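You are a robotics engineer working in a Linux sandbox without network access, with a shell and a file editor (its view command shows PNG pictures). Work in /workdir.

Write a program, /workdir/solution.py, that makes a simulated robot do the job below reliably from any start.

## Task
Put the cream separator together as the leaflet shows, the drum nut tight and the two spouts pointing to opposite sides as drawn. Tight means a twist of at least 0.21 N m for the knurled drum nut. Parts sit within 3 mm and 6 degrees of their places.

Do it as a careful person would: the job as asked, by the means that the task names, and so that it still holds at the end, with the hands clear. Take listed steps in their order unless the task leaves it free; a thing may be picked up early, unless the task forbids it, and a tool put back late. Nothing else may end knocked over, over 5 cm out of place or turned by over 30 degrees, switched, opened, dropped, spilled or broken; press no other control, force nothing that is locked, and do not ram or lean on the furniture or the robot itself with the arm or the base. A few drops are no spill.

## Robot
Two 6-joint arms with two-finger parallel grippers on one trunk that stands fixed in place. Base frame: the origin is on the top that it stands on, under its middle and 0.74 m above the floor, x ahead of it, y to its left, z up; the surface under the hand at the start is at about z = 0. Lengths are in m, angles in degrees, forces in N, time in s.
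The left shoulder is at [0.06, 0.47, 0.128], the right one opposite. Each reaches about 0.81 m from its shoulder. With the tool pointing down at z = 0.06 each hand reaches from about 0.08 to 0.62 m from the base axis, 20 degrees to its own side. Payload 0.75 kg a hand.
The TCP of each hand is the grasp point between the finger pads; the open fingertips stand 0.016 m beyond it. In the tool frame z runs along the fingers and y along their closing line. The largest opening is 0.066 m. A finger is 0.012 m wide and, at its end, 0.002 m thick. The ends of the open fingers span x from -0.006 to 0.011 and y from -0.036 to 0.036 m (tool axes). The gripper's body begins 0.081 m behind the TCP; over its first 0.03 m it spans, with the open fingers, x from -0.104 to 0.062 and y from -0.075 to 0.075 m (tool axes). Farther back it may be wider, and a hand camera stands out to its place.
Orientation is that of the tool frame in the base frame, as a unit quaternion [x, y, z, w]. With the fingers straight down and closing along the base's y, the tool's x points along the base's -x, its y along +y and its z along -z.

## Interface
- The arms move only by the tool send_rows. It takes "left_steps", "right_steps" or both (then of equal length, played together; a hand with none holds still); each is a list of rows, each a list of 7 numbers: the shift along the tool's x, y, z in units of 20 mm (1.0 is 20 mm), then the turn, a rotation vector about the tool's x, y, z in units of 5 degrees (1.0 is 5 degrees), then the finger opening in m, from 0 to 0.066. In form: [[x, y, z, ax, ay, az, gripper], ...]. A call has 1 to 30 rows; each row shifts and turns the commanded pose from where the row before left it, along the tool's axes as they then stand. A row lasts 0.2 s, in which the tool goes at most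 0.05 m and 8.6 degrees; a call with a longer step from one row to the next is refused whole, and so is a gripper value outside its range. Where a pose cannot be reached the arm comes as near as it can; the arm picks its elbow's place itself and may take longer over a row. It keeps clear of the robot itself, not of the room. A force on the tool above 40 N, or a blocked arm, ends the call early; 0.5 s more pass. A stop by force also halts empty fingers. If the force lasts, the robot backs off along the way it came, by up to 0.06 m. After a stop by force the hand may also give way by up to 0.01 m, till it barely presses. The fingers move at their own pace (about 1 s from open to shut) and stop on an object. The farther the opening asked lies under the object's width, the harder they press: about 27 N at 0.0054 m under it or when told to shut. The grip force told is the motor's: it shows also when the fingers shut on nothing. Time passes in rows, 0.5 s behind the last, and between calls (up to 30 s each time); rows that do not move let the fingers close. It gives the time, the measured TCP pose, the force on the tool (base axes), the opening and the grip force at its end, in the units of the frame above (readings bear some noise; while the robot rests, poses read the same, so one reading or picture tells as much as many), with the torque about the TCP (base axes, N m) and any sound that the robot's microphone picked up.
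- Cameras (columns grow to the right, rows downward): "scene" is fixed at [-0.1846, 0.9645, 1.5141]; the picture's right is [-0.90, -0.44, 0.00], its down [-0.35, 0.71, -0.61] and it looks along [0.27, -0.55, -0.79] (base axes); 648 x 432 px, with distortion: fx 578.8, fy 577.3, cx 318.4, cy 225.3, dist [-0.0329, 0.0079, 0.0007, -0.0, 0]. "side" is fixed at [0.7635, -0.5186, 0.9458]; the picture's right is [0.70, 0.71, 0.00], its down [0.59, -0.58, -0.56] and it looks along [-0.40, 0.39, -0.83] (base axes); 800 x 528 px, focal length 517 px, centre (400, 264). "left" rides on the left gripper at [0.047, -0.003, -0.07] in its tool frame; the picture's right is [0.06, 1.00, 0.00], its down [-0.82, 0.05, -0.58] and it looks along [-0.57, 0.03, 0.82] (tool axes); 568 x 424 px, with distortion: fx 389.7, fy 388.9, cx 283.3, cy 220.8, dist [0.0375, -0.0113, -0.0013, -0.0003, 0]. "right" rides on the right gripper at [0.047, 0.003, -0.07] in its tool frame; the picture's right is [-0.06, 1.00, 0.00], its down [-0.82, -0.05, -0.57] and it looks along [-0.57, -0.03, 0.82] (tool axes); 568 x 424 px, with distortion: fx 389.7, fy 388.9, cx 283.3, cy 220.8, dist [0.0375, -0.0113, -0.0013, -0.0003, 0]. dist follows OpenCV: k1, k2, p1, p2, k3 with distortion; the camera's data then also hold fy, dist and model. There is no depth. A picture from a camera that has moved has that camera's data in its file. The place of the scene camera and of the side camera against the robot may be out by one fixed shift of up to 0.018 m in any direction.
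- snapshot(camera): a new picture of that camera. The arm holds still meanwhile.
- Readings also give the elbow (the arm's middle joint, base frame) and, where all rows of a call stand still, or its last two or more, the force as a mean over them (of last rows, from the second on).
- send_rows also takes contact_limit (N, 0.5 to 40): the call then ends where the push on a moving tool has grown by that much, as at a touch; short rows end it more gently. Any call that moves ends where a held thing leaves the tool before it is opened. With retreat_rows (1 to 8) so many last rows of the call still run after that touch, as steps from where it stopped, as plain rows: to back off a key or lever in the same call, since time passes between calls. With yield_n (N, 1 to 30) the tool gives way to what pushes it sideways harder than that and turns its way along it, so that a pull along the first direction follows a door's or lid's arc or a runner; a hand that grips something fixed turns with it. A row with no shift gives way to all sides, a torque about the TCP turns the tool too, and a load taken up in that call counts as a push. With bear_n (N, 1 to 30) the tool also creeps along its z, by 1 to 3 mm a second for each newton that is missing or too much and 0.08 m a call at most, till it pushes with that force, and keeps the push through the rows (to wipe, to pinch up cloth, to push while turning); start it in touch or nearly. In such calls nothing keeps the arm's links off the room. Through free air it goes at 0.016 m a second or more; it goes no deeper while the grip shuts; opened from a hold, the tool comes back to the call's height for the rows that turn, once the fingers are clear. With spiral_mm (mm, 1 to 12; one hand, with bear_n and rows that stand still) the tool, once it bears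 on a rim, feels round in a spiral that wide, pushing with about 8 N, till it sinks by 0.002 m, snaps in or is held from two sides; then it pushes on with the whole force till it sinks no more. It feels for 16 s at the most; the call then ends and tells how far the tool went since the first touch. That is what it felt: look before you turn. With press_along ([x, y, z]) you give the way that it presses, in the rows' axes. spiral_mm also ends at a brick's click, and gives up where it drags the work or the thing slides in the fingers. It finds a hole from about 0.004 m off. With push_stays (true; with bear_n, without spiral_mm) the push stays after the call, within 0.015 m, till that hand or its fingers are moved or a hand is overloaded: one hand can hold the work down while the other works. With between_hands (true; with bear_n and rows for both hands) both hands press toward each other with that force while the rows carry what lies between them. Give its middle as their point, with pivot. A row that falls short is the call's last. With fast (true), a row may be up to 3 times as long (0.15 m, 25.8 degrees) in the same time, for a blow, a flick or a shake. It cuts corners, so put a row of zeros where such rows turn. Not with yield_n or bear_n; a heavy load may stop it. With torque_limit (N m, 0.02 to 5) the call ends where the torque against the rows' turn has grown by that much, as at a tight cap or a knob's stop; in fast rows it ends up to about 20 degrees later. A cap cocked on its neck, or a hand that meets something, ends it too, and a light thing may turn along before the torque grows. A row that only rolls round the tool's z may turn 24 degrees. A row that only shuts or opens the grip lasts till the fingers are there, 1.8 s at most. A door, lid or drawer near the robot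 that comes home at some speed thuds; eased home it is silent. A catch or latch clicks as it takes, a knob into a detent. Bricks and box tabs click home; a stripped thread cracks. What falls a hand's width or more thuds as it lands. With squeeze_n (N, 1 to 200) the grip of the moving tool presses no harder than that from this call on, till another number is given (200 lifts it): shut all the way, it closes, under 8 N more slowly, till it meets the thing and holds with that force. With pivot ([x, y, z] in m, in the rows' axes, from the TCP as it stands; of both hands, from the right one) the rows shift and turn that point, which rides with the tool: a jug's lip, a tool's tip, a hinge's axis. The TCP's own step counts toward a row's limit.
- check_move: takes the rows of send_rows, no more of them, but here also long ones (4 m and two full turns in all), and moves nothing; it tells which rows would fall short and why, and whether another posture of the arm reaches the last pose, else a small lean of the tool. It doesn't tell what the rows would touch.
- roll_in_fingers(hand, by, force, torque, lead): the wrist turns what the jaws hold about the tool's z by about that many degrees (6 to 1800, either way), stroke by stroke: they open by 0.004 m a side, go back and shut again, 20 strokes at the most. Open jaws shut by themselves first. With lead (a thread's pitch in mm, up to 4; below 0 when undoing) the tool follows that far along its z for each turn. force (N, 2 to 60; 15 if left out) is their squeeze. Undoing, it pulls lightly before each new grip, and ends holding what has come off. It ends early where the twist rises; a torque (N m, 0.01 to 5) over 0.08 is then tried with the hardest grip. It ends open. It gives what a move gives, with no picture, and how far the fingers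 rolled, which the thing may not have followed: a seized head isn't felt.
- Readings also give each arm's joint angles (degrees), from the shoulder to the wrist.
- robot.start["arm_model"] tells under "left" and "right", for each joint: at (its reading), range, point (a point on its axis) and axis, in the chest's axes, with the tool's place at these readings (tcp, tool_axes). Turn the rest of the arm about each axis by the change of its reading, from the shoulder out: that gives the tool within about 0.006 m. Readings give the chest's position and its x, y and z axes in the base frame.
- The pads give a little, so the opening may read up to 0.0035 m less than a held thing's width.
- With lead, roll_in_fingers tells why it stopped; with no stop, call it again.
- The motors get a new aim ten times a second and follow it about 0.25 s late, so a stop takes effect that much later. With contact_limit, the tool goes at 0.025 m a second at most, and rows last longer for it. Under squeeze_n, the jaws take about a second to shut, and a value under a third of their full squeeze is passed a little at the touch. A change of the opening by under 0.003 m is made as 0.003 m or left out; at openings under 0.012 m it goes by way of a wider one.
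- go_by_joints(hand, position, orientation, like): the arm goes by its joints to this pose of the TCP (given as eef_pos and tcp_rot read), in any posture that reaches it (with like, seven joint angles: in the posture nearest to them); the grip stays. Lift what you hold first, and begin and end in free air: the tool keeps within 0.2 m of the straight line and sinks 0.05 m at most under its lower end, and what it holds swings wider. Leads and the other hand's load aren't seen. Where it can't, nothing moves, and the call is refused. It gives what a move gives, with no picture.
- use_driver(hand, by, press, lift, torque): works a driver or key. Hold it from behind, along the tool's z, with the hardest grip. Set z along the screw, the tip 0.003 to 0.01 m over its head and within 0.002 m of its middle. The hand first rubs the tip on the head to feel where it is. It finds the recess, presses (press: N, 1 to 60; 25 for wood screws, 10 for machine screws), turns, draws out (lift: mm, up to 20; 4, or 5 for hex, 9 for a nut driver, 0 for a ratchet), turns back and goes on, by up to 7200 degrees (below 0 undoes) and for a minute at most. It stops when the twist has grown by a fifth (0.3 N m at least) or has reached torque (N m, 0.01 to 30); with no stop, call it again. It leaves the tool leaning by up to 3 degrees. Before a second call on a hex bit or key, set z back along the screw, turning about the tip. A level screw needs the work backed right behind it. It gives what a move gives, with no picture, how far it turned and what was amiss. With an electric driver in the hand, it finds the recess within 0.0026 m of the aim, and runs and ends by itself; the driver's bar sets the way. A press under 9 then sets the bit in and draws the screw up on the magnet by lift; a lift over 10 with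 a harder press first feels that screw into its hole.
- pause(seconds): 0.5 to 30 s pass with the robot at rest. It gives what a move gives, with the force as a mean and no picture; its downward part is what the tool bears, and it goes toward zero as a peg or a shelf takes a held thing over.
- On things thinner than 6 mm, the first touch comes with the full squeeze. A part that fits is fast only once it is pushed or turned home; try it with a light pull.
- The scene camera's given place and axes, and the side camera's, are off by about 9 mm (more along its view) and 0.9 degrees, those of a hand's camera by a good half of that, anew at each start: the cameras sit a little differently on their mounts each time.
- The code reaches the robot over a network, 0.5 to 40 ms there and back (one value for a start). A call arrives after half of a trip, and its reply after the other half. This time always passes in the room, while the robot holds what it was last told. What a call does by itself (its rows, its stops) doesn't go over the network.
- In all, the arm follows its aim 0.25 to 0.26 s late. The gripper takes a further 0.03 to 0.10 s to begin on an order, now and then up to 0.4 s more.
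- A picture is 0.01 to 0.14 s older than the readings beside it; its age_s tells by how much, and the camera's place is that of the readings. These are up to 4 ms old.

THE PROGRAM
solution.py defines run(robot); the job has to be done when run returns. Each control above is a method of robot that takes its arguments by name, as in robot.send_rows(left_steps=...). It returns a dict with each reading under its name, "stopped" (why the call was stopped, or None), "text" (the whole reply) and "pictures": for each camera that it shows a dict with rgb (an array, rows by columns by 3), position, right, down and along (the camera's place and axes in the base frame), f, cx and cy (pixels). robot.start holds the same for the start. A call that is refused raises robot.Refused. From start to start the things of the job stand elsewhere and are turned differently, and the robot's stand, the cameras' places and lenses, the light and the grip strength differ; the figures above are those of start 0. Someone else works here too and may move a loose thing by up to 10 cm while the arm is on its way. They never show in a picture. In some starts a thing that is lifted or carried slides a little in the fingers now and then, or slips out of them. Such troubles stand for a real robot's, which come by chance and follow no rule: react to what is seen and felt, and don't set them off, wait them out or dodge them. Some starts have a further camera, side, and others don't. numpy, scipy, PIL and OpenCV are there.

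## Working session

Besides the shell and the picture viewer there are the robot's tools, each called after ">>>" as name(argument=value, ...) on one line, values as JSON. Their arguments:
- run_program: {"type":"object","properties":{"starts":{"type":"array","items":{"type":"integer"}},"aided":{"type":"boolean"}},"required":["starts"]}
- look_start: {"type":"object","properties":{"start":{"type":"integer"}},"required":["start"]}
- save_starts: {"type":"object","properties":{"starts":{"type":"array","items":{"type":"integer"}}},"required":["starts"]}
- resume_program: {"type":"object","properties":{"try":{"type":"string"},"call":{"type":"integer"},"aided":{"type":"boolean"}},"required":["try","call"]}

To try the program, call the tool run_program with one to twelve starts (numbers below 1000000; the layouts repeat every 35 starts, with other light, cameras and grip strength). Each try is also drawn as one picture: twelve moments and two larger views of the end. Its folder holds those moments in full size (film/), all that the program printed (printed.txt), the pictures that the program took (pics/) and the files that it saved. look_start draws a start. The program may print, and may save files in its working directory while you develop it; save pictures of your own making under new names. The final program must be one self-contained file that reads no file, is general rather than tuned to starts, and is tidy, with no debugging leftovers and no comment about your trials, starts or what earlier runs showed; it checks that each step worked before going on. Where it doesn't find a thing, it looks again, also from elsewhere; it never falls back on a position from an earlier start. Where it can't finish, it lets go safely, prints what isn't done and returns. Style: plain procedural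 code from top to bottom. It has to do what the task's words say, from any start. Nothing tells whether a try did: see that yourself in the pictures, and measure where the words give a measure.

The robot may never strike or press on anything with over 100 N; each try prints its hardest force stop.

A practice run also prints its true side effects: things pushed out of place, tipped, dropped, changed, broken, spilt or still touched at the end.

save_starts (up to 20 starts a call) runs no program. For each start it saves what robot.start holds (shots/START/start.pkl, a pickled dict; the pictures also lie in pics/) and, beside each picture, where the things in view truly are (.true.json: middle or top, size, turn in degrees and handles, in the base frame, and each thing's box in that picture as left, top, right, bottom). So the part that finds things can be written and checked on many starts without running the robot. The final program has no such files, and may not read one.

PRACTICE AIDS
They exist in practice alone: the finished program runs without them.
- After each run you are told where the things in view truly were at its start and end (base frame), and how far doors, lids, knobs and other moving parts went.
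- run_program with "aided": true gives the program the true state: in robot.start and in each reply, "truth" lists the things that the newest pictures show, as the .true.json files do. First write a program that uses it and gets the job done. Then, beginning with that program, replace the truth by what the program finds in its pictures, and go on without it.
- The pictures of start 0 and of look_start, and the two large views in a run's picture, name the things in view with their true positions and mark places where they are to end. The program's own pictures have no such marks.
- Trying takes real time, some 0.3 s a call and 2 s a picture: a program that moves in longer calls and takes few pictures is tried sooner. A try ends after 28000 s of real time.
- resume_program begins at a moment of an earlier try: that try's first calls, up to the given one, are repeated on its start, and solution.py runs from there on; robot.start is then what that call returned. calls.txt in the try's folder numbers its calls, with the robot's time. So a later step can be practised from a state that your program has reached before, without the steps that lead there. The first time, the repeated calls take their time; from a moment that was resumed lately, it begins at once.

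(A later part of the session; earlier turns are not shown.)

```bash
cd /workdir; ls; wc -l src/*.py dev/*; ls runs
```

```text
__pycache__
dev
pics
runs
shots
solution.py
src
start0
      174 src/10_head.py
       81 src/20_shapes.py
      242 src/30_vision.py
       93 src/35_room.py
      207 src/40_motion.py
      134 src/50_model.py
      191 src/60_finding.py
      178 src/65_looking.py
      394 src/70_handling.py
       31 src/90_main.py
       23 dev/acc.py
        3 dev/build.sh
       82 dev/cal0.py
        9 dev/crop.py
       24 dev/dyn0.py
       24 dev/dyn1.py
       20 dev/dyn2.py
       21 dev/e1.py
       35 dev/e2.py
        5 dev/e3.py
        8 dev/ed.py
       41 dev/exp1.py
       34 dev/exp2.py
       41 dev/exp3.py
       25 dev/exp4.py
       18 dev/exp5.py
       28 dev/exp6.py
     4250 dev/fac.pkl
       93 dev/fake.py
       60 dev/fing.py
      608 dev/geo.pkl
      105 dev/geo.py
      120 dev/harness.py
       21 dev/kerr.py
       39 dev/kin.py
       14 dev/lay.py
        0 dev/layouts.json
       12 dev/leaf.py
       50 dev/logs.py
       15 dev/mont.py
       13 dev/plot.py
       38 dev/quant.py
       14 dev/rect.py
       26 dev/refine.py
       74 dev/shapes.py
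        0 dev/src_bak1
       10 dev/t1.py
       25 dev/t2.py
       15 dev/t3.py
       11 dev/t4.py
       53 dev/t5.py
       34 dev/t6.py
       21 dev/t7.py
      324 dev/truth.pkl
        0 dev/v
       52 dev/vis0.py
   120444 dev/w13.pkl
   147667 dev/w16.pkl
   140825 dev/w18.pkl
   162344 dev/w25.pkl
   145853 dev/w30.pkl
        5 dev/x0.pkl
   725401 total
002_start1
004_start0
005_start0
006_start0
006_start105
006_start35
006_start70
007_start0
007_start1
007_start2
008_start0
008_start13
008_start16
008_start18
008_start25
008_start30
009_start1
010_start0
011_start0
012_start0
013_start0
014_start0
015_start0
016_start0
016_start13
017_start0
017_start13
017_start16
017_start30wc: dev/src_bak1: Is a directory
wc: dev/v: Is a directory
```

```bash
cd /workdir; cat src/10_head.py src/20_shapes.py
```

```text
"""Puts the cream separator together.

All parts are found and measured by fitting their outlines in the pictures of the hand cameras.
The same fits calibrate the arms. Lengths are in mm and angles in radians unless a name or a
comment says otherwise; a pose is a 4 x 4 matrix.
"""
from types import SimpleNamespace as Record

import cv2
import numpy as np
from scipy.spatial import cKDTree
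from scipy.spatial.transform import Rotation

DEG = np.pi / 180
X, Y, Z = np.eye(3)
HANDS = ("left", "right")


class Mishap(Exception):
    """Something did not go as meant; the step in hand is begun again."""


# ---------------------------------------------------------------------------------------------
# Poses and kinematics

SHOULDER = {"left": np.array([60.0, 470.0, 128.0]), "right": np.array([60.0, -470.0, 128.0])}
JOINT_SIGNS = {"left": np.array([-1, 1, 1, -1, 1, -1]), "right": np.ones(6)}
UPPER_ARM = np.array([60.0, 0.0, 300.0])
FOREARM = 300.0
WRIST_TO_TOOL = 199.7
JOINT_RANGE = np.array([[-170, -100, 16, -165, 12, -170], [170, 67, 172, 165, 123, 170]]) * DEG


def frame(position=(0, 0, 0), rotation=np.eye(3)):
    pose = np.eye(4)
    pose[:3, :3], pose[:3, 3] = rotation, position
    return pose


def turn(vector):
    """The rotation matrix of a rotation vector."""
    return cv2.Rodrigues(np.array(vector, float))[0]


def turn_between(start, end):
    """The rotation vector, in outer axes, that takes one pose's axes to another's."""
    return Rotation.from_matrix(end[:3, :3] @ start[:3, :3].T).as_rotvec()


def moved(pose, shift=(0, 0, 0), spin=(0, 0, 0)):
    """The pose shifted, and turned about its own origin, both in outer axes."""
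    return frame(pose[:3, 3] + shift, turn(spin) @ pose[:3, :3])


def raised(pose, height):
    return moved(pose, height * Z)


def turned_about(pose, centre, spin):
    return frame(centre, turn(spin)) @ frame(-centre) @ pose


def carry(pose, points):
    return points @ pose[:3, :3].T + pose[:3, 3]


def local(pose, points):
    return (points - pose[:3, 3]) @ pose[:3, :3]


def invert(pose):
    return np.linalg.inv(pose)


def length(vectors):
    return np.linalg.norm(vectors, axis=-1)


def unit(vectors):
    return vectors / np.maximum(length(vectors), 1e-12)[..., None]


def wrap(angle):
    return (angle + np.pi) % (2 * np.pi) - np.pi


def yaw_of(pose):
    return np.arctan2(pose[1, 0] - pose[0, 1], pose[0, 0] + pose[1, 1])


def lean_of(pose):
    return np.arccos(np.clip(pose[2, 2], -1, 1))


def pointing(yaw, tilt):
    """Tool axes with a level closing line and the fingers tilted from straight down toward yaw."""
    return turn(yaw * Z) @ turn((np.pi - tilt) * Y)


def grid(*axes):
    return np.stack(np.meshgrid(*axes, indexing="ij"), -1).reshape(-1, len(axes)).astype(float)


def span(half, step):
    count = int(round(half / step))
    return np.arange(-count, count + 1) * step


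def chain(hand, q):
    """The tool's pose at these joint angles, each joint's axis, and a point on each axis."""
    waist = turn(q[0] * Z)
    upper = waist @ turn(q[1] * Y)
    fore = upper @ turn(q[2] * Y)
    rolled = fore @ turn(q[3] * Z)
    tool = rolled @ turn(q[4] * Y) @ turn(q[5] * Z)
    shoulder = SHOULDER[hand]
    elbow = shoulder + upper @ UPPER_ARM
    wrist = elbow + FOREARM * fore[:, 2]
    axes = np.array([Z, waist[:, 1], waist[:, 1], fore[:, 2], rolled[:, 1], tool[:, 2]])
    points = np.array([shoulder, shoulder, elbow, wrist, wrist, wrist])
    return frame(wrist + WRIST_TO_TOOL * tool[:, 2], tool), axes, points


def unchain(hand, pose):
    """The joint angles for a tool pose, elbow up; None where the arm is too short."""
    wrist = pose[:3, 3] - WRIST_TO_TOOL * pose[:3, 2] - SHOULDER[hand]
    upper, crook = length(UPPER_ARM), np.arctan2(UPPER_ARM[0], UPPER_ARM[2])
    cosine = (wrist @ wrist - upper ** 2 - FOREARM ** 2) / (2 * upper * FOREARM)
    if abs(cosine) > 1:
        return None
    bend = np.arccos(cosine)
    waist = np.arctan2(wrist[1], wrist[0])
    rise = (np.arctan2(length(wrist[:2]), wrist[2])
            - np.arctan2(FOREARM * np.sin(bend), upper + FOREARM * cosine))
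    rest = (turn(waist * Z) @ turn((rise + bend) * Y)).T @ pose[:3, :3]
    return np.array([waist, rise - crook, bend + crook, np.arctan2(rest[1, 2], rest[0, 2]),
                     np.arccos(np.clip(rest[2, 2], -1, 1)), np.arctan2(rest[2, 1], -rest[2, 0])])


def true_joints(arm):
    return arm.read + arm.offsets


def tool_pose(arm, q=None):
    """Where the tool truly is, by the arm's calibration."""
    return arm.stand @ chain(arm.hand, true_joints(arm) if q is None else q)[0]


def joints_for(arm, pose):
    """The true joint angles that put the tool at this pose; None if they are out of range."""
    q = unchain(arm.hand, invert(arm.stand) @ pose)
    return q if q is not None and joint_room(arm, q) > 0 else None


def joint_room(arm, q):
    """How far the nearest joint is from the end of its range."""
    read = q - arm.offsets
    return min((read - JOINT_RANGE[0]).min(), (JOINT_RANGE[1] - read).min(), q[2] - 24 * DEG, read[2] - 22 * DEG)


def read_pose(reading, hand):
    return frame(1000 * np.array(reading[hand + "_eef_pos"]),
                 Rotation.from_quat(reading[hand + "_tcp_rot"]).as_matrix())


def read_joints(reading, hand):
    """The joint readings, made finer with the help of the pose reading."""
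    q = np.array(reading[hand + "_joint angles"])[[0, 1, 3, 4, 5, 6]] * DEG * JOINT_SIGNS[hand]
    pose, axes, points = chain(hand, q)
    told = read_pose(reading, hand)
    rows = np.vstack([np.cross(axes, pose[:3, 3] - points).T, axes.T * 900, np.eye(6) * 1200])
    gaps = np.r_[told[:3, 3] - pose[:3, 3], turn_between(pose, told) * 900, np.zeros(6)]
    return q + np.linalg.lstsq(rows * np.r_[[10] * 3, [1] * 9][:, None],
                               gaps * np.r_[[10] * 3, [1] * 9], rcond=None)[0]


# ---------------------------------------------------------------------------------------------
# Shapes: a profile (radius, height) that is turned about the z axis, or straight edges

def shape(colour, profile=(), faint=(), edges=(), box=None, rest=0.0):
    """faint: profile corners that make no edge in a picture; box: the low and high corner of
    what stands out from the profile; rest: the height at which it is laid out."""
    profile = np.array(profile, float).reshape(-1, 2)
    radius, height = profile.max(0, initial=0)
    return Record(colour=colour, profile=profile, faint=faint, rest=rest, radius=radius, height=height,
                  edges=np.array(edges, float).reshape(-1, 2, 3), distances=None,
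                  box=None if box is None else np.array(box, float))


def polyline(*corners):
    return list(zip(corners, corners[1:]))


def mirrored(edges):
    return edges + [[(x, -y, z) for x, y, z in edge] for edge in edges]


def arc(radius, height, start, end, centre=(0, 0)):
    return polyline(*[(centre[0] + radius * np.cos(angle), centre[1] + radius * np.sin(angle), height)
                      for angle in np.linspace(start, end, 7) * DEG])


def finger_corners(opening):
    """The outline of the finger on the tool's +y side, as its hand's camera sees it."""
    corners = np.array([[15.0, 15.1, -15], [8.8, 1.55, 16.1], [8.8, 0.05, 16.1], [-1.0, -0.1, 15.9],
                        [-17.85, 4.6, -30]])
    return corners + Y * opening / 2


SHAPES = {
    "base": shape("red", [(72.1, 0), (72.1, 6), (70.1, 8), (62, 8), (53, 65), (46.6, 65), (46.6, 70),
                          (44.8, 72), (42, 72), (42.1, 65), (14, 65), (14, 67), (0, 67)], faint=(7, 10)),
    "bottom": shape("white", [(10, 0), (10, 15), (32, 15), (32, 21), (26, 21), (25, 24), (7, 24), (7, 87),
                              (5.8, 87), (5.8, 97), (5, 97), (5, 100), (0, 100)], faint=(0, 1, 8, 9, 10)),
    "seal": shape("black", [(30, 0), (30, 4), (26.3, 4), (26.3, 0), (30, 0)], faint=(4,), rest=16),
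    "distributor": shape("white", [(25, 0), (25, 1.8), (13.4, 15.4), (10, 15.3), (10, 53), (9.4, 54),
                                   (7.3, 54), (7.3, 0)], faint=(5,)),
    "disc": shape("white", [(25.5, 0), (25.5, 1.1), (13.85, 14.6), (10.5, 14.6), (10.5, 13.5), (24, 0.1)],
                  faint=(4, 5), rest=21),
    "top disc": shape("yellow", [(25.5, 0), (25.5, 1.1), (13.8, 14.2), (13.8, 22.8), (10.4, 22.8),
                                 (10.4, 14), (24, 0.1)], faint=(5, 6), rest=21),
    "hood": shape("white", [(31.05, 0), (31.05, 37), (18, 52), (18, 62), (7.4, 62), (7.4, 58)], faint=(5,)),
    "nut": shape("yellow", [(16, 0), (16, 14), (6.25, 14), (6.25, 0)]),
    "skim spout": shape("blue", [(51, 0), (51, 60), (46.7, 60), (46.5, 65), (44.9, 67), (43.3, 67),
                                 (43.5, 55.5), (47, 55), (47, 38.5), (36, 38.4), (36, 35.5)],
                        box=[(50, -9, 26), (117, 9, 49)]),
    "cream spout": shape("yellow", [(51, 0), (51, 46), (46.7, 46), (46.5, 51), (44.9, 53), (43.3, 53),
                                    (43.5, 41.5), (47, 41), (47, 24.3), (36, 22.5), (36, 19)], faint=(10,),
                         box=[(50, -9, 10), (117, 9, 35)]),
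    "chamber": shape("white", [(51, 0), (51, 38), (47, 38), (47, 12), (24.4, 12), (24.4, 19.4), (21.7, 19.4),
                               (21.7, 12), (0, 12)]),
    "float": shape("orange", [(20, 0), (20, 9.6), (7.9, 9.6), (7.9, 22.9), (0, 22.9)]),
    "bowl": shape("white", [(46.5, 0), (46.5, 8), (85.9, 35.3), (85.9, 72.1), (82.3, 72.1), (82.3, 35.4),
                            (48, 10.1), (11, 10.1), (11, 28), (6, 28), (6, 10)], faint=(10,)),
    "tap": shape("black", [(5.4, 0), (5.4, 59), (11, 59), (11, 80), (9.8, 81.3), (0, 81.3)], faint=(4,)),
    "holder": shape("white", [(26, 0), (26.1, 5.3), (10.9, 7), (11.1, 27.6), (6.1, 27.6), (6, 5)], faint=(5,)),
    "peg": shape("blue", [(14, 0), (14, 22), (10, 36), (0, 36)]),
    "seal stand": shape("white", [(50, 0), (50, 6), (40, 16), (0, 16)]),
    "arm foot": shape("black", [(110, 0), (110, 20), (60, 20), (60, 150), (0, 150)]),
    "pole": shape("black", [(52, 0), (52, 90), (25, 90), (25, 600), (0, 600)]),
    "leaflet": shape("white", box=[(0, -212, 0), (170, 212, 305)]),
}

# Edges that tell how a thing is turned about its axis
LEAFLET_LEAN = turn(27 * DEG * Y)
MARKS = {
    "base": mirrored(arc(3.8, 11, 0, 360, (47.1, 47.1)) + arc(3.8, 11, 0, 360, (-47.1, 47.1))),
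    "bottom": (polyline(*[(10.8 * x, 10.8 * y, 0) for x, y in ((1, 1), (-1, 1), (-1, -1), (1, -1), (1, 1))])
               + mirrored([[(x, 10.8, z), (x, 10.8, z + 5)] for x in (-10.8, 10.8) for z in (0, 2, 4, 6, 8, 10)])),
    "skim spout": mirrored([[(53, y, 48), (115, y, 38)] for y in (6.3, 8.9)]),
    "cream spout": mirrored([[(53, y, 34), (115, y, 22)] for y in (6.3, 8.9)]),
    "seal": mirrored([[(-33, y, 0), (33, y, 0)] for y in (14.5, 21.7)]
                     + polyline((-36, 0, -10), (-36, 40, -10), (36, 40, -10), (36, 0, -10))),
    "leaflet": mirrored(polyline((0, 0, 2), (0, 210, 2), LEAFLET_LEAN @ (0, 210, 290))),
}
```

```bash
cd /workdir; cat src/70_handling.py
```

```text
# ---------------------------------------------------------------------------------------------
# Handling the parts

def part(name, mate, seat, entry, tips, width, opening, squeeze, wall=0.0, drop=0.0, yaw=None, stroke=0.0):
    """A step of the leaflet. The part is centred on its mate and ends at the height seat; entry
    above that it begins to be guided, and drop above that it is let go. The fingertips take it
    at the height tips of the part: across its middle, or by its wall at this radius. It ends
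    turned by yaw against the base, and the hand has to be able to turn it by stroke there."""
    return Record(**locals())


STEPS = [
    part("bottom", "base", 67, 13, tips=50, width=14, opening=40, squeeze=200, stroke=90 * DEG),
    part("seal", "bottom", 88, 3.5, tips=2.5, width=3.7, opening=16, squeeze=8, wall=28.1, drop=4.8),
    part("distributor", "bottom", 91, 76, tips=44, width=20.2, opening=44, squeeze=20),
    *[part("disc", "distributor", 93 + 2.2 * k, 40 - 2.2 * k, tips=-3, width=51, opening=64, squeeze=9, drop=4.5)
      for k in range(8)],
    part("top disc", "distributor", 110.6, 23, tips=17, width=27.6, opening=46, squeeze=20),
    part("hood", "bottom", 92, 21, tips=56, width=36.2, opening=54, squeeze=25),
    part("nut", "hood", 154, 13, tips=6.5, width=32, opening=48, squeeze=14, drop=9, stroke=100 * DEG),
    part("skim spout", "base", 65, 7, tips=57.5, width=7.6, opening=24, squeeze=200, wall=47.3, yaw=90 * DEG),
    part("cream spout", "skim spout", 125, 7, tips=43.5, width=7.6, opening=24, squeeze=200, wall=47.3,
         yaw=-90 * DEG),
    part("chamber", "cream spout", 171, 7, tips=22, width=4.2, opening=22, squeeze=200, wall=49),
    part("float", "chamber", 183, 8, tips=15, width=16, opening=34, squeeze=15),
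    part("bowl", "chamber", 201, 8, tips=48, width=3.7, opening=24, squeeze=200, wall=84.1),
    part("tap", "bowl", 205, 24, tips=69, width=22, opening=44, squeeze=15),
]
TIGHT = 0.33                           # N m, with a margin for the friction in the wrist
PITCH = 2.0


def mate_of(w, step):
    return next(thing for thing in [w.base] + w.stack if thing.name == step.mate)


def seat_of(w, step, yaw, height=0.0):
    """The pose of a part at this height above its place."""
    return frame([*mate_of(w, step).pose[:2, 3], step.seat + height], turn(yaw * Z))


def hover_height(w, step):
    """How far above its place a part is clear of the machine."""
    reach = SHAPES[step.name].radius + 10
    top = max(thing.pose[2, 3] + z for thing in [w.base] + w.stack for r, z in thing.shape.profile if r < reach)
    return max(top - step.seat, step.entry) + 22


def grip_on(step, yaw, tilt, side):
    """The tool's pose in the frame of the part. Tilted fingers meet a wall a little behind their tips."""
    axes = pointing(0, tilt)
    tips = np.array([6 * np.sin(tilt) if step.wall else 0, side * step.wall, step.tips])
    return frame(rotation=turn(yaw * Z)) @ frame(tips - axes @ TIPS, axes)


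def rise_of(step):
    """From how far above the fingers come down on a part."""
    return SHAPES[step.name].height - step.tips + 10


def strain(arm, poses):
    """A cost for how near these poses are to the arm's limits."""
    path = [joints_for(arm, pose) for pose in poses]
    if any(q is None or joint_room(arm, q) < 4 * DEG for q in path):
        return np.inf
    _, _, elbow, roll, bend, spin = np.array(path).T / DEG
    return np.max(np.maximum(52 - elbow, 0) ** 2 / 100 + np.maximum(28 - bend, 0) ** 2 / 100
                  + (roll / 70) ** 2 + (spin / 120) ** 2)


def crowding(w, arm, poses, openings, *but):
    """A cost for how near the hand comes to things at these poses and openings."""
    cloud = np.vstack([hand_points(opening, False) for opening in openings])
    gap = room(w, arm, [joints_for(arm, pose) for pose in poses], cloud, *but).min()
    return (16 / gap) ** 2 if gap > 3 else np.inf


def choose_grip(w, step, thing):
    """The hand and the grip that suit both taking a part and putting it in its place."""
    options, hover = [], hover_height(w, step)
    fixed = None if step.yaw is None else step.yaw + yaw_of(w.base.pose)
    sides = (-1, 1) if step.wall else (0,)
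    for arm in w.arms.values():
        bearing = bearing_of(arm, w.base.pose[:3, 3])
        for tilt, side in grid(np.arange(0, 57, 7) * DEG, sides):
            yaws = bearing + span(70, 10) * DEG
            places = [Record(yaw=yaw, poses=[seat_of(w, step, swing, height) @ grip_on(step, yaw, tilt, side)
                                             for swing in {-step.stroke / 2, 0, step.stroke / 2}
                                             for height in (step.drop, hover)]) for yaw in yaws]
            picks = []
            for yaw in (yaws - fixed if fixed is not None else span(180, 90 if thing.turned else 15) * DEG):
                grip = grip_on(step, yaw, tilt, side)
                picks.append(Record(yaw=yaw, grip=grip, poses=[raised(thing.pose @ grip, height)
                                                               for height in (0, rise_of(step))]))
            for end in picks + places:
                end.strain, end.crowding = strain(arm, end.poses), None
            for pick, place in (zip(picks, places) if fixed is not None
                                else [(pick, place) for pick in picks for place in places]):
                cost = pick.strain + place.strain + (tilt / (24 * DEG)) ** 2 + 0.5 * (arm is not w.working)
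                options.append(Record(cost=cost, arm=arm, tilt=tilt, pick=pick, place=place))
    best = Record(cost=np.inf)
    for option in sorted(options, key=lambda option: option.cost):
        if option.cost >= best.cost:
            break
        pick, place = option.pick, option.place
        if pick.crowding is None:
            own = gaps_to(thing, carry(pick.poses[0], hand_points(step.opening, False))).min()
            pick.crowding = np.inf if own < 1 else crowding(w, option.arm, pick.poses, (step.opening, step.width), thing)
        if place.crowding is None:
            place.crowding = crowding(w, option.arm, place.poses, [step.width + 8], thing)
        option.cost += pick.crowding + place.crowding
        best = min(best, option, key=lambda option: option.cost)
    if best.cost == np.inf:
        return None
    return Record(arm=best.arm, tilt=best.tilt, grip=best.pick.grip, pick_yaw=best.pick.yaw + yaw_of(thing.pose),
                  place_yaw=best.place.yaw, seat_yaw=best.place.yaw - best.pick.yaw, cost=best.cost)


def next_thing(w, step):
    """A part for this step and how to handle it. Searches for one if none is known."""
    def known():
        return [thing for thing in present(w) if thing.name == step.name and thing.state == "standing"]

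    if not known():
        lost = [thing.pose[:3, 3] for thing in w.things if thing.name == step.name and thing.state == "gone"]
        unseen = 0.02 + sum(np.exp(-(length((CELLS - place)[:, :2]) / 130) ** 2) for place in lost[-1:])
        search(w, known, unseen * np.ones(len(CELLS)), 30)
    for thing in sorted(known(), key=lambda thing: (thing.misses, -min(thing.hits, 1.5), thing.pose[0, 3])):
        plan = choose_grip(w, step, thing)
        if plan:
            return thing, plan
    raise Mishap(f"the {step.name} is out of reach" if known() else f"the {step.name} is not found")


def measure_anew(w, view, thing):
    """Studies a close view of a thing. Tells whether the thing is there."""
    sighting = sighting_of(study(w, view, thing), thing)
    if sighting and sighting.trust < 0.3:
        former = make_thing(thing.name, thing.pose.copy(), "gone")
        for other in w.views[:-1]:
            if sighting_of(other, thing):
                sighting_of(other, thing).thing = former
        calibrate(w, 3)
    return sighting is not None


def grip_spread(arm, shift, spin):
    """The covariance of a hold that is unsure by a shift at the fingertips and a turn about them."""
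    lever = np.eye(6)
    lever[:3, 3:] = np.cross(np.eye(3), arm.hold[:3, 3] - TIPS).T
    return lever @ spread(shift, spin) @ lever.T


def gripping(arm, step):
    """Whether the fingers have closed on something as wide as the part."""
    return max(step.width - 4.5, 1.0) < arm.width < step.width + 5


def pick_up(w, step):
    """Fetches a part for this step. Tells whether it is in the hand."""
    thing, plan = next_thing(w, step)
    arm, mate = take_turn(w, plan.arm), mate_of(w, step)
    if w.measured is not arm:
        measure_anew(w, look_closely(w, arm, mate, plan.place_yaw, plan.tilt), mate)
        w.measured = arm
    view = look_closely(w, arm, thing, plan.pick_yaw, plan.tilt)
    if not measure_anew(w, view, thing):
        thing.state = "gone"
        study(w, view)
        return False
    arm.opening = step.opening
    travel(w, arm, run_up(arm, thing.pose @ plan.grip, TIPS, rise_of(step)))
    if not measure_anew(w, snapshot(w, arm), thing):
        thing.misses += 1
        return False
    pose = thing.pose @ plan.grip
    if glide(w, arm, pose, 5, contact_limit=16):
        raise Mishap(f"the fingers came down on the {step.name}")
    settle(w, arm, pose, TIPS, 1.2, 1.0, 3)
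    hold = invert(tool_pose(arm)) @ thing.pose
    set_fingers(w, arm, 0, step.squeeze)
    if not gripping(arm, step):
        raise Mishap(f"the fingers did not get the {step.name}")
    if thing.shape.rest:
        w.fixtures.append(make_thing("seal stand" if step.name == "seal" else "peg", frame([*thing.pose[:2, 3], 0])))
    thing.state = "gone"
    arm.held, w.plan = make_thing(step.name, thing.pose.copy(), "held"), plan
    arm.hold = moved(hold, Y * (invert(plan.grip) - hold)[1, 3])
    arm.unsure = grip_spread(arm, 0.6, np.array([3 if step.wall else 1, 1.5, 1]) * DEG)
    w.things.append(arm.held)
    glide(w, arm, raised(pose, 28), 7)
    return True


def measure_hold(w, arm, step, view):
    """Refines how the part sits in the hand, from a view of either hand."""
    thing, tool = arm.held, tool_pose(arm)
    form, expected = thing.shape, tool @ arm.hold
    fit = locate(view, form, expected, 3)
    if not convincing(view, form, fit, 0.85):
        sideways = span(8 if step.wall else 0, 4)
        swung = [tool @ turned_about(arm.hold, TIPS, swing) for swing in grid(sideways, span(24, 4), sideways) * DEG]
        rivals = [fit_pose(view, form, pose, (), LOOSE_FIT, (4, 4, 3, 2, 1.5, 1.5, 1, 1))
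                  for pose in ranked_poses(view, form, swung, sight_shifts(view, expected, 5, 5))[:8]]
        fit = max(filter(None, [fit, *rivals]), key=lambda rival: rival.quality + 0.04 * (rival is fit), default=None)
    if not convincing(view, form, fit, 0.45):
        raise Mishap(f"the {step.name} is not seen in the hand")
    thing.pose, sighting = fit.pose, make_sighting(view, thing, fit)
    camera = invert(tool_pose(arm)) @ study(w, view).pose
    seen, axes = camera @ sighting.pose, np.kron(np.eye(2), camera[:3, :3])
    weight = axes @ sighting.weight @ axes.T
    gap = np.r_[(seen - arm.hold)[:3, 3], np.cross(arm.hold[:3, 2], seen[:3, 2])]
    for unsure in (arm.unsure + grip_spread(arm, 0.2, 0.3 * DEG), grip_spread(arm, 4.0, 10 * DEG)):
        gain = np.linalg.solve(np.eye(6) + weight @ unsure, weight)
        if gap @ gain @ gap < 20:
            break
    change = unsure @ gain @ gap
    arm.hold, arm.unsure = moved(arm.hold, change[:3], change[3:]), unsure - unsure @ gain @ unsure
    thing.pose = tool_pose(arm) @ arm.hold
    return fit


def look_from_aside(w, arm, step):
    """Has the other hand look at the held part. That also shows how the drum bottom's square hub is turned."""
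    other, thing = other_arm(w, arm), arm.held
    try:
        view = look_closely(w, other, thing, bearing_of(other, thing.pose[:3, 3]), 56 * DEG, 0.1)
        measure_hold(w, arm, step, view)
        before = yaw_of(thing.pose)
        if step.name == "bottom" and find_yaw(w, thing, [view]):
            arm.hold = invert(tool_pose(arm)) @ thing.pose
            square = yaw_of(w.base.pose)
            turned = w.plan.seat_yaw + yaw_of(thing.pose) - before
            w.plan.seat_yaw = square + np.round((turned - square) / (90 * DEG)) * 90 * DEG
    finally:
        park(w, other)


def holding_at(w, arm, step, height):
    """The tool's pose that has the held part upright at this height above its place."""
    return seat_of(w, step, w.plan.seat_yaw, height) @ invert(arm.hold)


def height_above(arm, step):
    """How far the held part is above its place."""
    return carry(tool_pose(arm), arm.hold[:3, 3])[2] - step.seat


def bring(w, arm, step, aside):
    """Brings the held part to just above where it begins to be guided."""
    hover = hover_height(w, step)
    for _ in range(3):
        travel(w, arm, holding_at(w, arm, step, hover))
        measure_hold(w, arm, step, snapshot(w, arm))
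        if lean_of(arm.held.pose) < 2 * DEG:
            break
    if aside:
        look_from_aside(w, arm, step)
    over, entry = holding_at(w, arm, step, hover - 3), holding_at(w, arm, step, step.entry + 3)
    start = run_up(arm, entry, arm.hold[:3, 3], 9)
    drive(w, arm, straight_path(arm, tool_pose(arm), over, 5) + straight_path(arm, over, start, 10)
          + straight_path(arm, start, entry, 3.5))
    settle(w, arm, entry, arm.hold[:3, 3], 0.5, 2.0)


def lower(w, arm, step, level, way):
    """Lowers the held part by so much, with the arm's aim going on from this height above its place."""
    path = straight_path(arm, holding_at(w, arm, step, level), holding_at(w, arm, step, level - way), 3.5 + way / 12)
    drive(w, arm, path, False, **({"contact_limit": 18} if way > 14 else {}))


def press_down(w, arm, rows, **options):
    """Lets the hand sink until it bears lightly on what is under it."""
    send_poses(w, arm, [arm.command] * rows, press_along=(-tool_pose(arm)[2, :3]).tolist(), **options)


def put_in(w, arm, step):
    """Lowers the part in short stages, so that it does not press hard where it catches, and feels
    for the way in where it does. Tells whether it gets down."""
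    end, level = step.drop or -1.5, step.entry + 3
    for stop in [stop for stop in (*(step.entry - np.array([4.5, 11, 17.5])), 6) if stop > end + 2.5] + [end]:
        way = height_above(arm, step) - stop
        if way > 1.5:
            lower(w, arm, step, level, way)
            level -= way
        for options in (dict(rows=5, bear_n=2), dict(rows=2, bear_n=5, spiral_mm=3)):
            if height_above(arm, step) > max(stop, 0) + 2.3:
                press_down(w, arm, **options)
                level = height_above(arm, step)
                place = tool_pose(arm) @ arm.hold
                arm.hold = invert(tool_pose(arm)) @ moved(place, (seat_of(w, step, 0) - place)[:3, 3] * [1, 1, 0])
        if height_above(arm, step) > max(stop, 0) + 2.3:
            return False
    return True


def swing(w, arm, start, centre, angle, pace, sink=0.0):
    """Turns the tool from this pose about an upright axis, by pace a row, and lets it sink."""
    path = [joints_for(arm, raised(turned_about(start, centre, share * angle * Z), -share * sink))
            for share in eased(int(abs(angle) / pace + 2.2))]
    if any(q is None for q in path):
        raise Mishap("a turn is out of reach")
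    drive(w, arm, path, False)


def screw_down(w, arm, step):
    """Turns the nut on, stroke by stroke, until it sits on the hood and is tight. The fingers
    slip on it before the twist can harm the thread."""
    nut, grip, height = arm.held, invert(arm.hold), height_above(arm, step)
    centre, angle = seat_of(w, step, 0)[:3, 3], step.stroke / 2
    for _ in range(30):
        sink = PITCH * angle / (360 * DEG)
        swing(w, arm, seat_of(w, step, w.plan.seat_yaw + angle - step.stroke / 2, height - 0.5) @ grip,
              centre, -angle, 7 * DEG, sink)
        twist, angle, grip = arm.twist / np.cos(w.plan.tilt), step.stroke, w.plan.grip
        set_fingers(w, arm, step.opening)
        swing(w, arm, seat_of(w, step, w.plan.seat_yaw - angle / 2, height) @ grip, centre, angle, 8 * DEG)
        height = measure_height(w, arm, step, nut, height - sink)
        if height < 1.5 and abs(twist) > TIGHT:
            return
        set_fingers(w, arm, 0, step.squeeze)


def measure_height(w, arm, step, thing, height):
    """How far the part between the open fingers is above its place."""
    view, thing.pose = snapshot(w, arm), seat_of(w, step, w.plan.seat_yaw, height)
    study(w, view)
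    fit = locate(view, thing.shape, thing.pose, 3)
    if not convincing(view, thing.shape, fit, 0.45):
        raise Mishap(f"the {step.name} is not seen")
    thing.pose = fit.pose
    return fit.pose[2, 3] - step.seat


def let_go(w, arm, step):
    """Opens the fingers and lifts them off the part."""
    thing, pose = arm.held, tool_pose(arm)
    thing.pose = pose @ arm.hold
    set_fingers(w, arm, min(step.width + (8 if step.wall else 14), WIDE))
    arm.held = None
    glide(w, arm, raised(pose, rise_of(step)), 7)
    return thing


def check_seat(w, arm, step, thing):
    """Looks at a part that was let go. Tells whether it sits in its place."""
    thing.pose = seat_of(w, step, w.plan.seat_yaw)
    view = look_closely(w, arm, thing, w.plan.place_yaw, w.plan.tilt)
    study(w, view)
    fit = fit_pose(view, thing.shape, thing.pose, present(w, thing), spread([0.8, 0.8, 4], 3 * DEG),
                   (3, 2.5, 2, 1.5, 1, 1))
    if not convincing(view, thing.shape, fit, 0.45):
        return False
    thing.pose[:3, 3], thing.state = fit.pose[:3, 3], "seated"
    add_sighting(view, thing, fit)
    calibrate(w)
    w.measured = arm
    return True


def back_off(w, step):
    """After a mishap, lifts the working hand clear, with its part if it still has one."""
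    arm = w.working
    if arm.held and not gripping(arm, step):
        arm.held.pose, arm.held.state, arm.held = tool_pose(arm) @ arm.hold, "gone", None
    if not arm.held and arm.opening == 0:
        set_fingers(w, arm, step.opening)
    if not arm.held:
        height = rise_of(step)
    elif length((tool_pose(arm) @ arm.hold - w.base.pose)[:2, 3]) < 20:
        height = hover_height(w, step) - height_above(arm, step)
    else:
        height = 10
    if height > 3 and joints_for(arm, raised(tool_pose(arm), height)) is not None:
        glide(w, arm, raised(tool_pose(arm), height), 6, False)


def do_step(w, step, first):
    """Fetches a part, puts it in its place and checks that it sits there."""
    if not (w.working.held or pick_up(w, step)):
        raise Mishap(f"the {step.name} is not where it was")
    arm = w.working
    bring(w, arm, step, step.name == "bottom" or not first)
    if not put_in(w, arm, step):
        raise Mishap(f"the {step.name} does not go in")
    if step.name == "nut":
        screw_down(w, arm, step)
    thing = let_go(w, arm, step)
    if not check_seat(w, arm, step, thing):
        raise Mishap(f"the {step.name} does not sit in its place")
    w.stack.append(thing)
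    forget_pictures(w)
```

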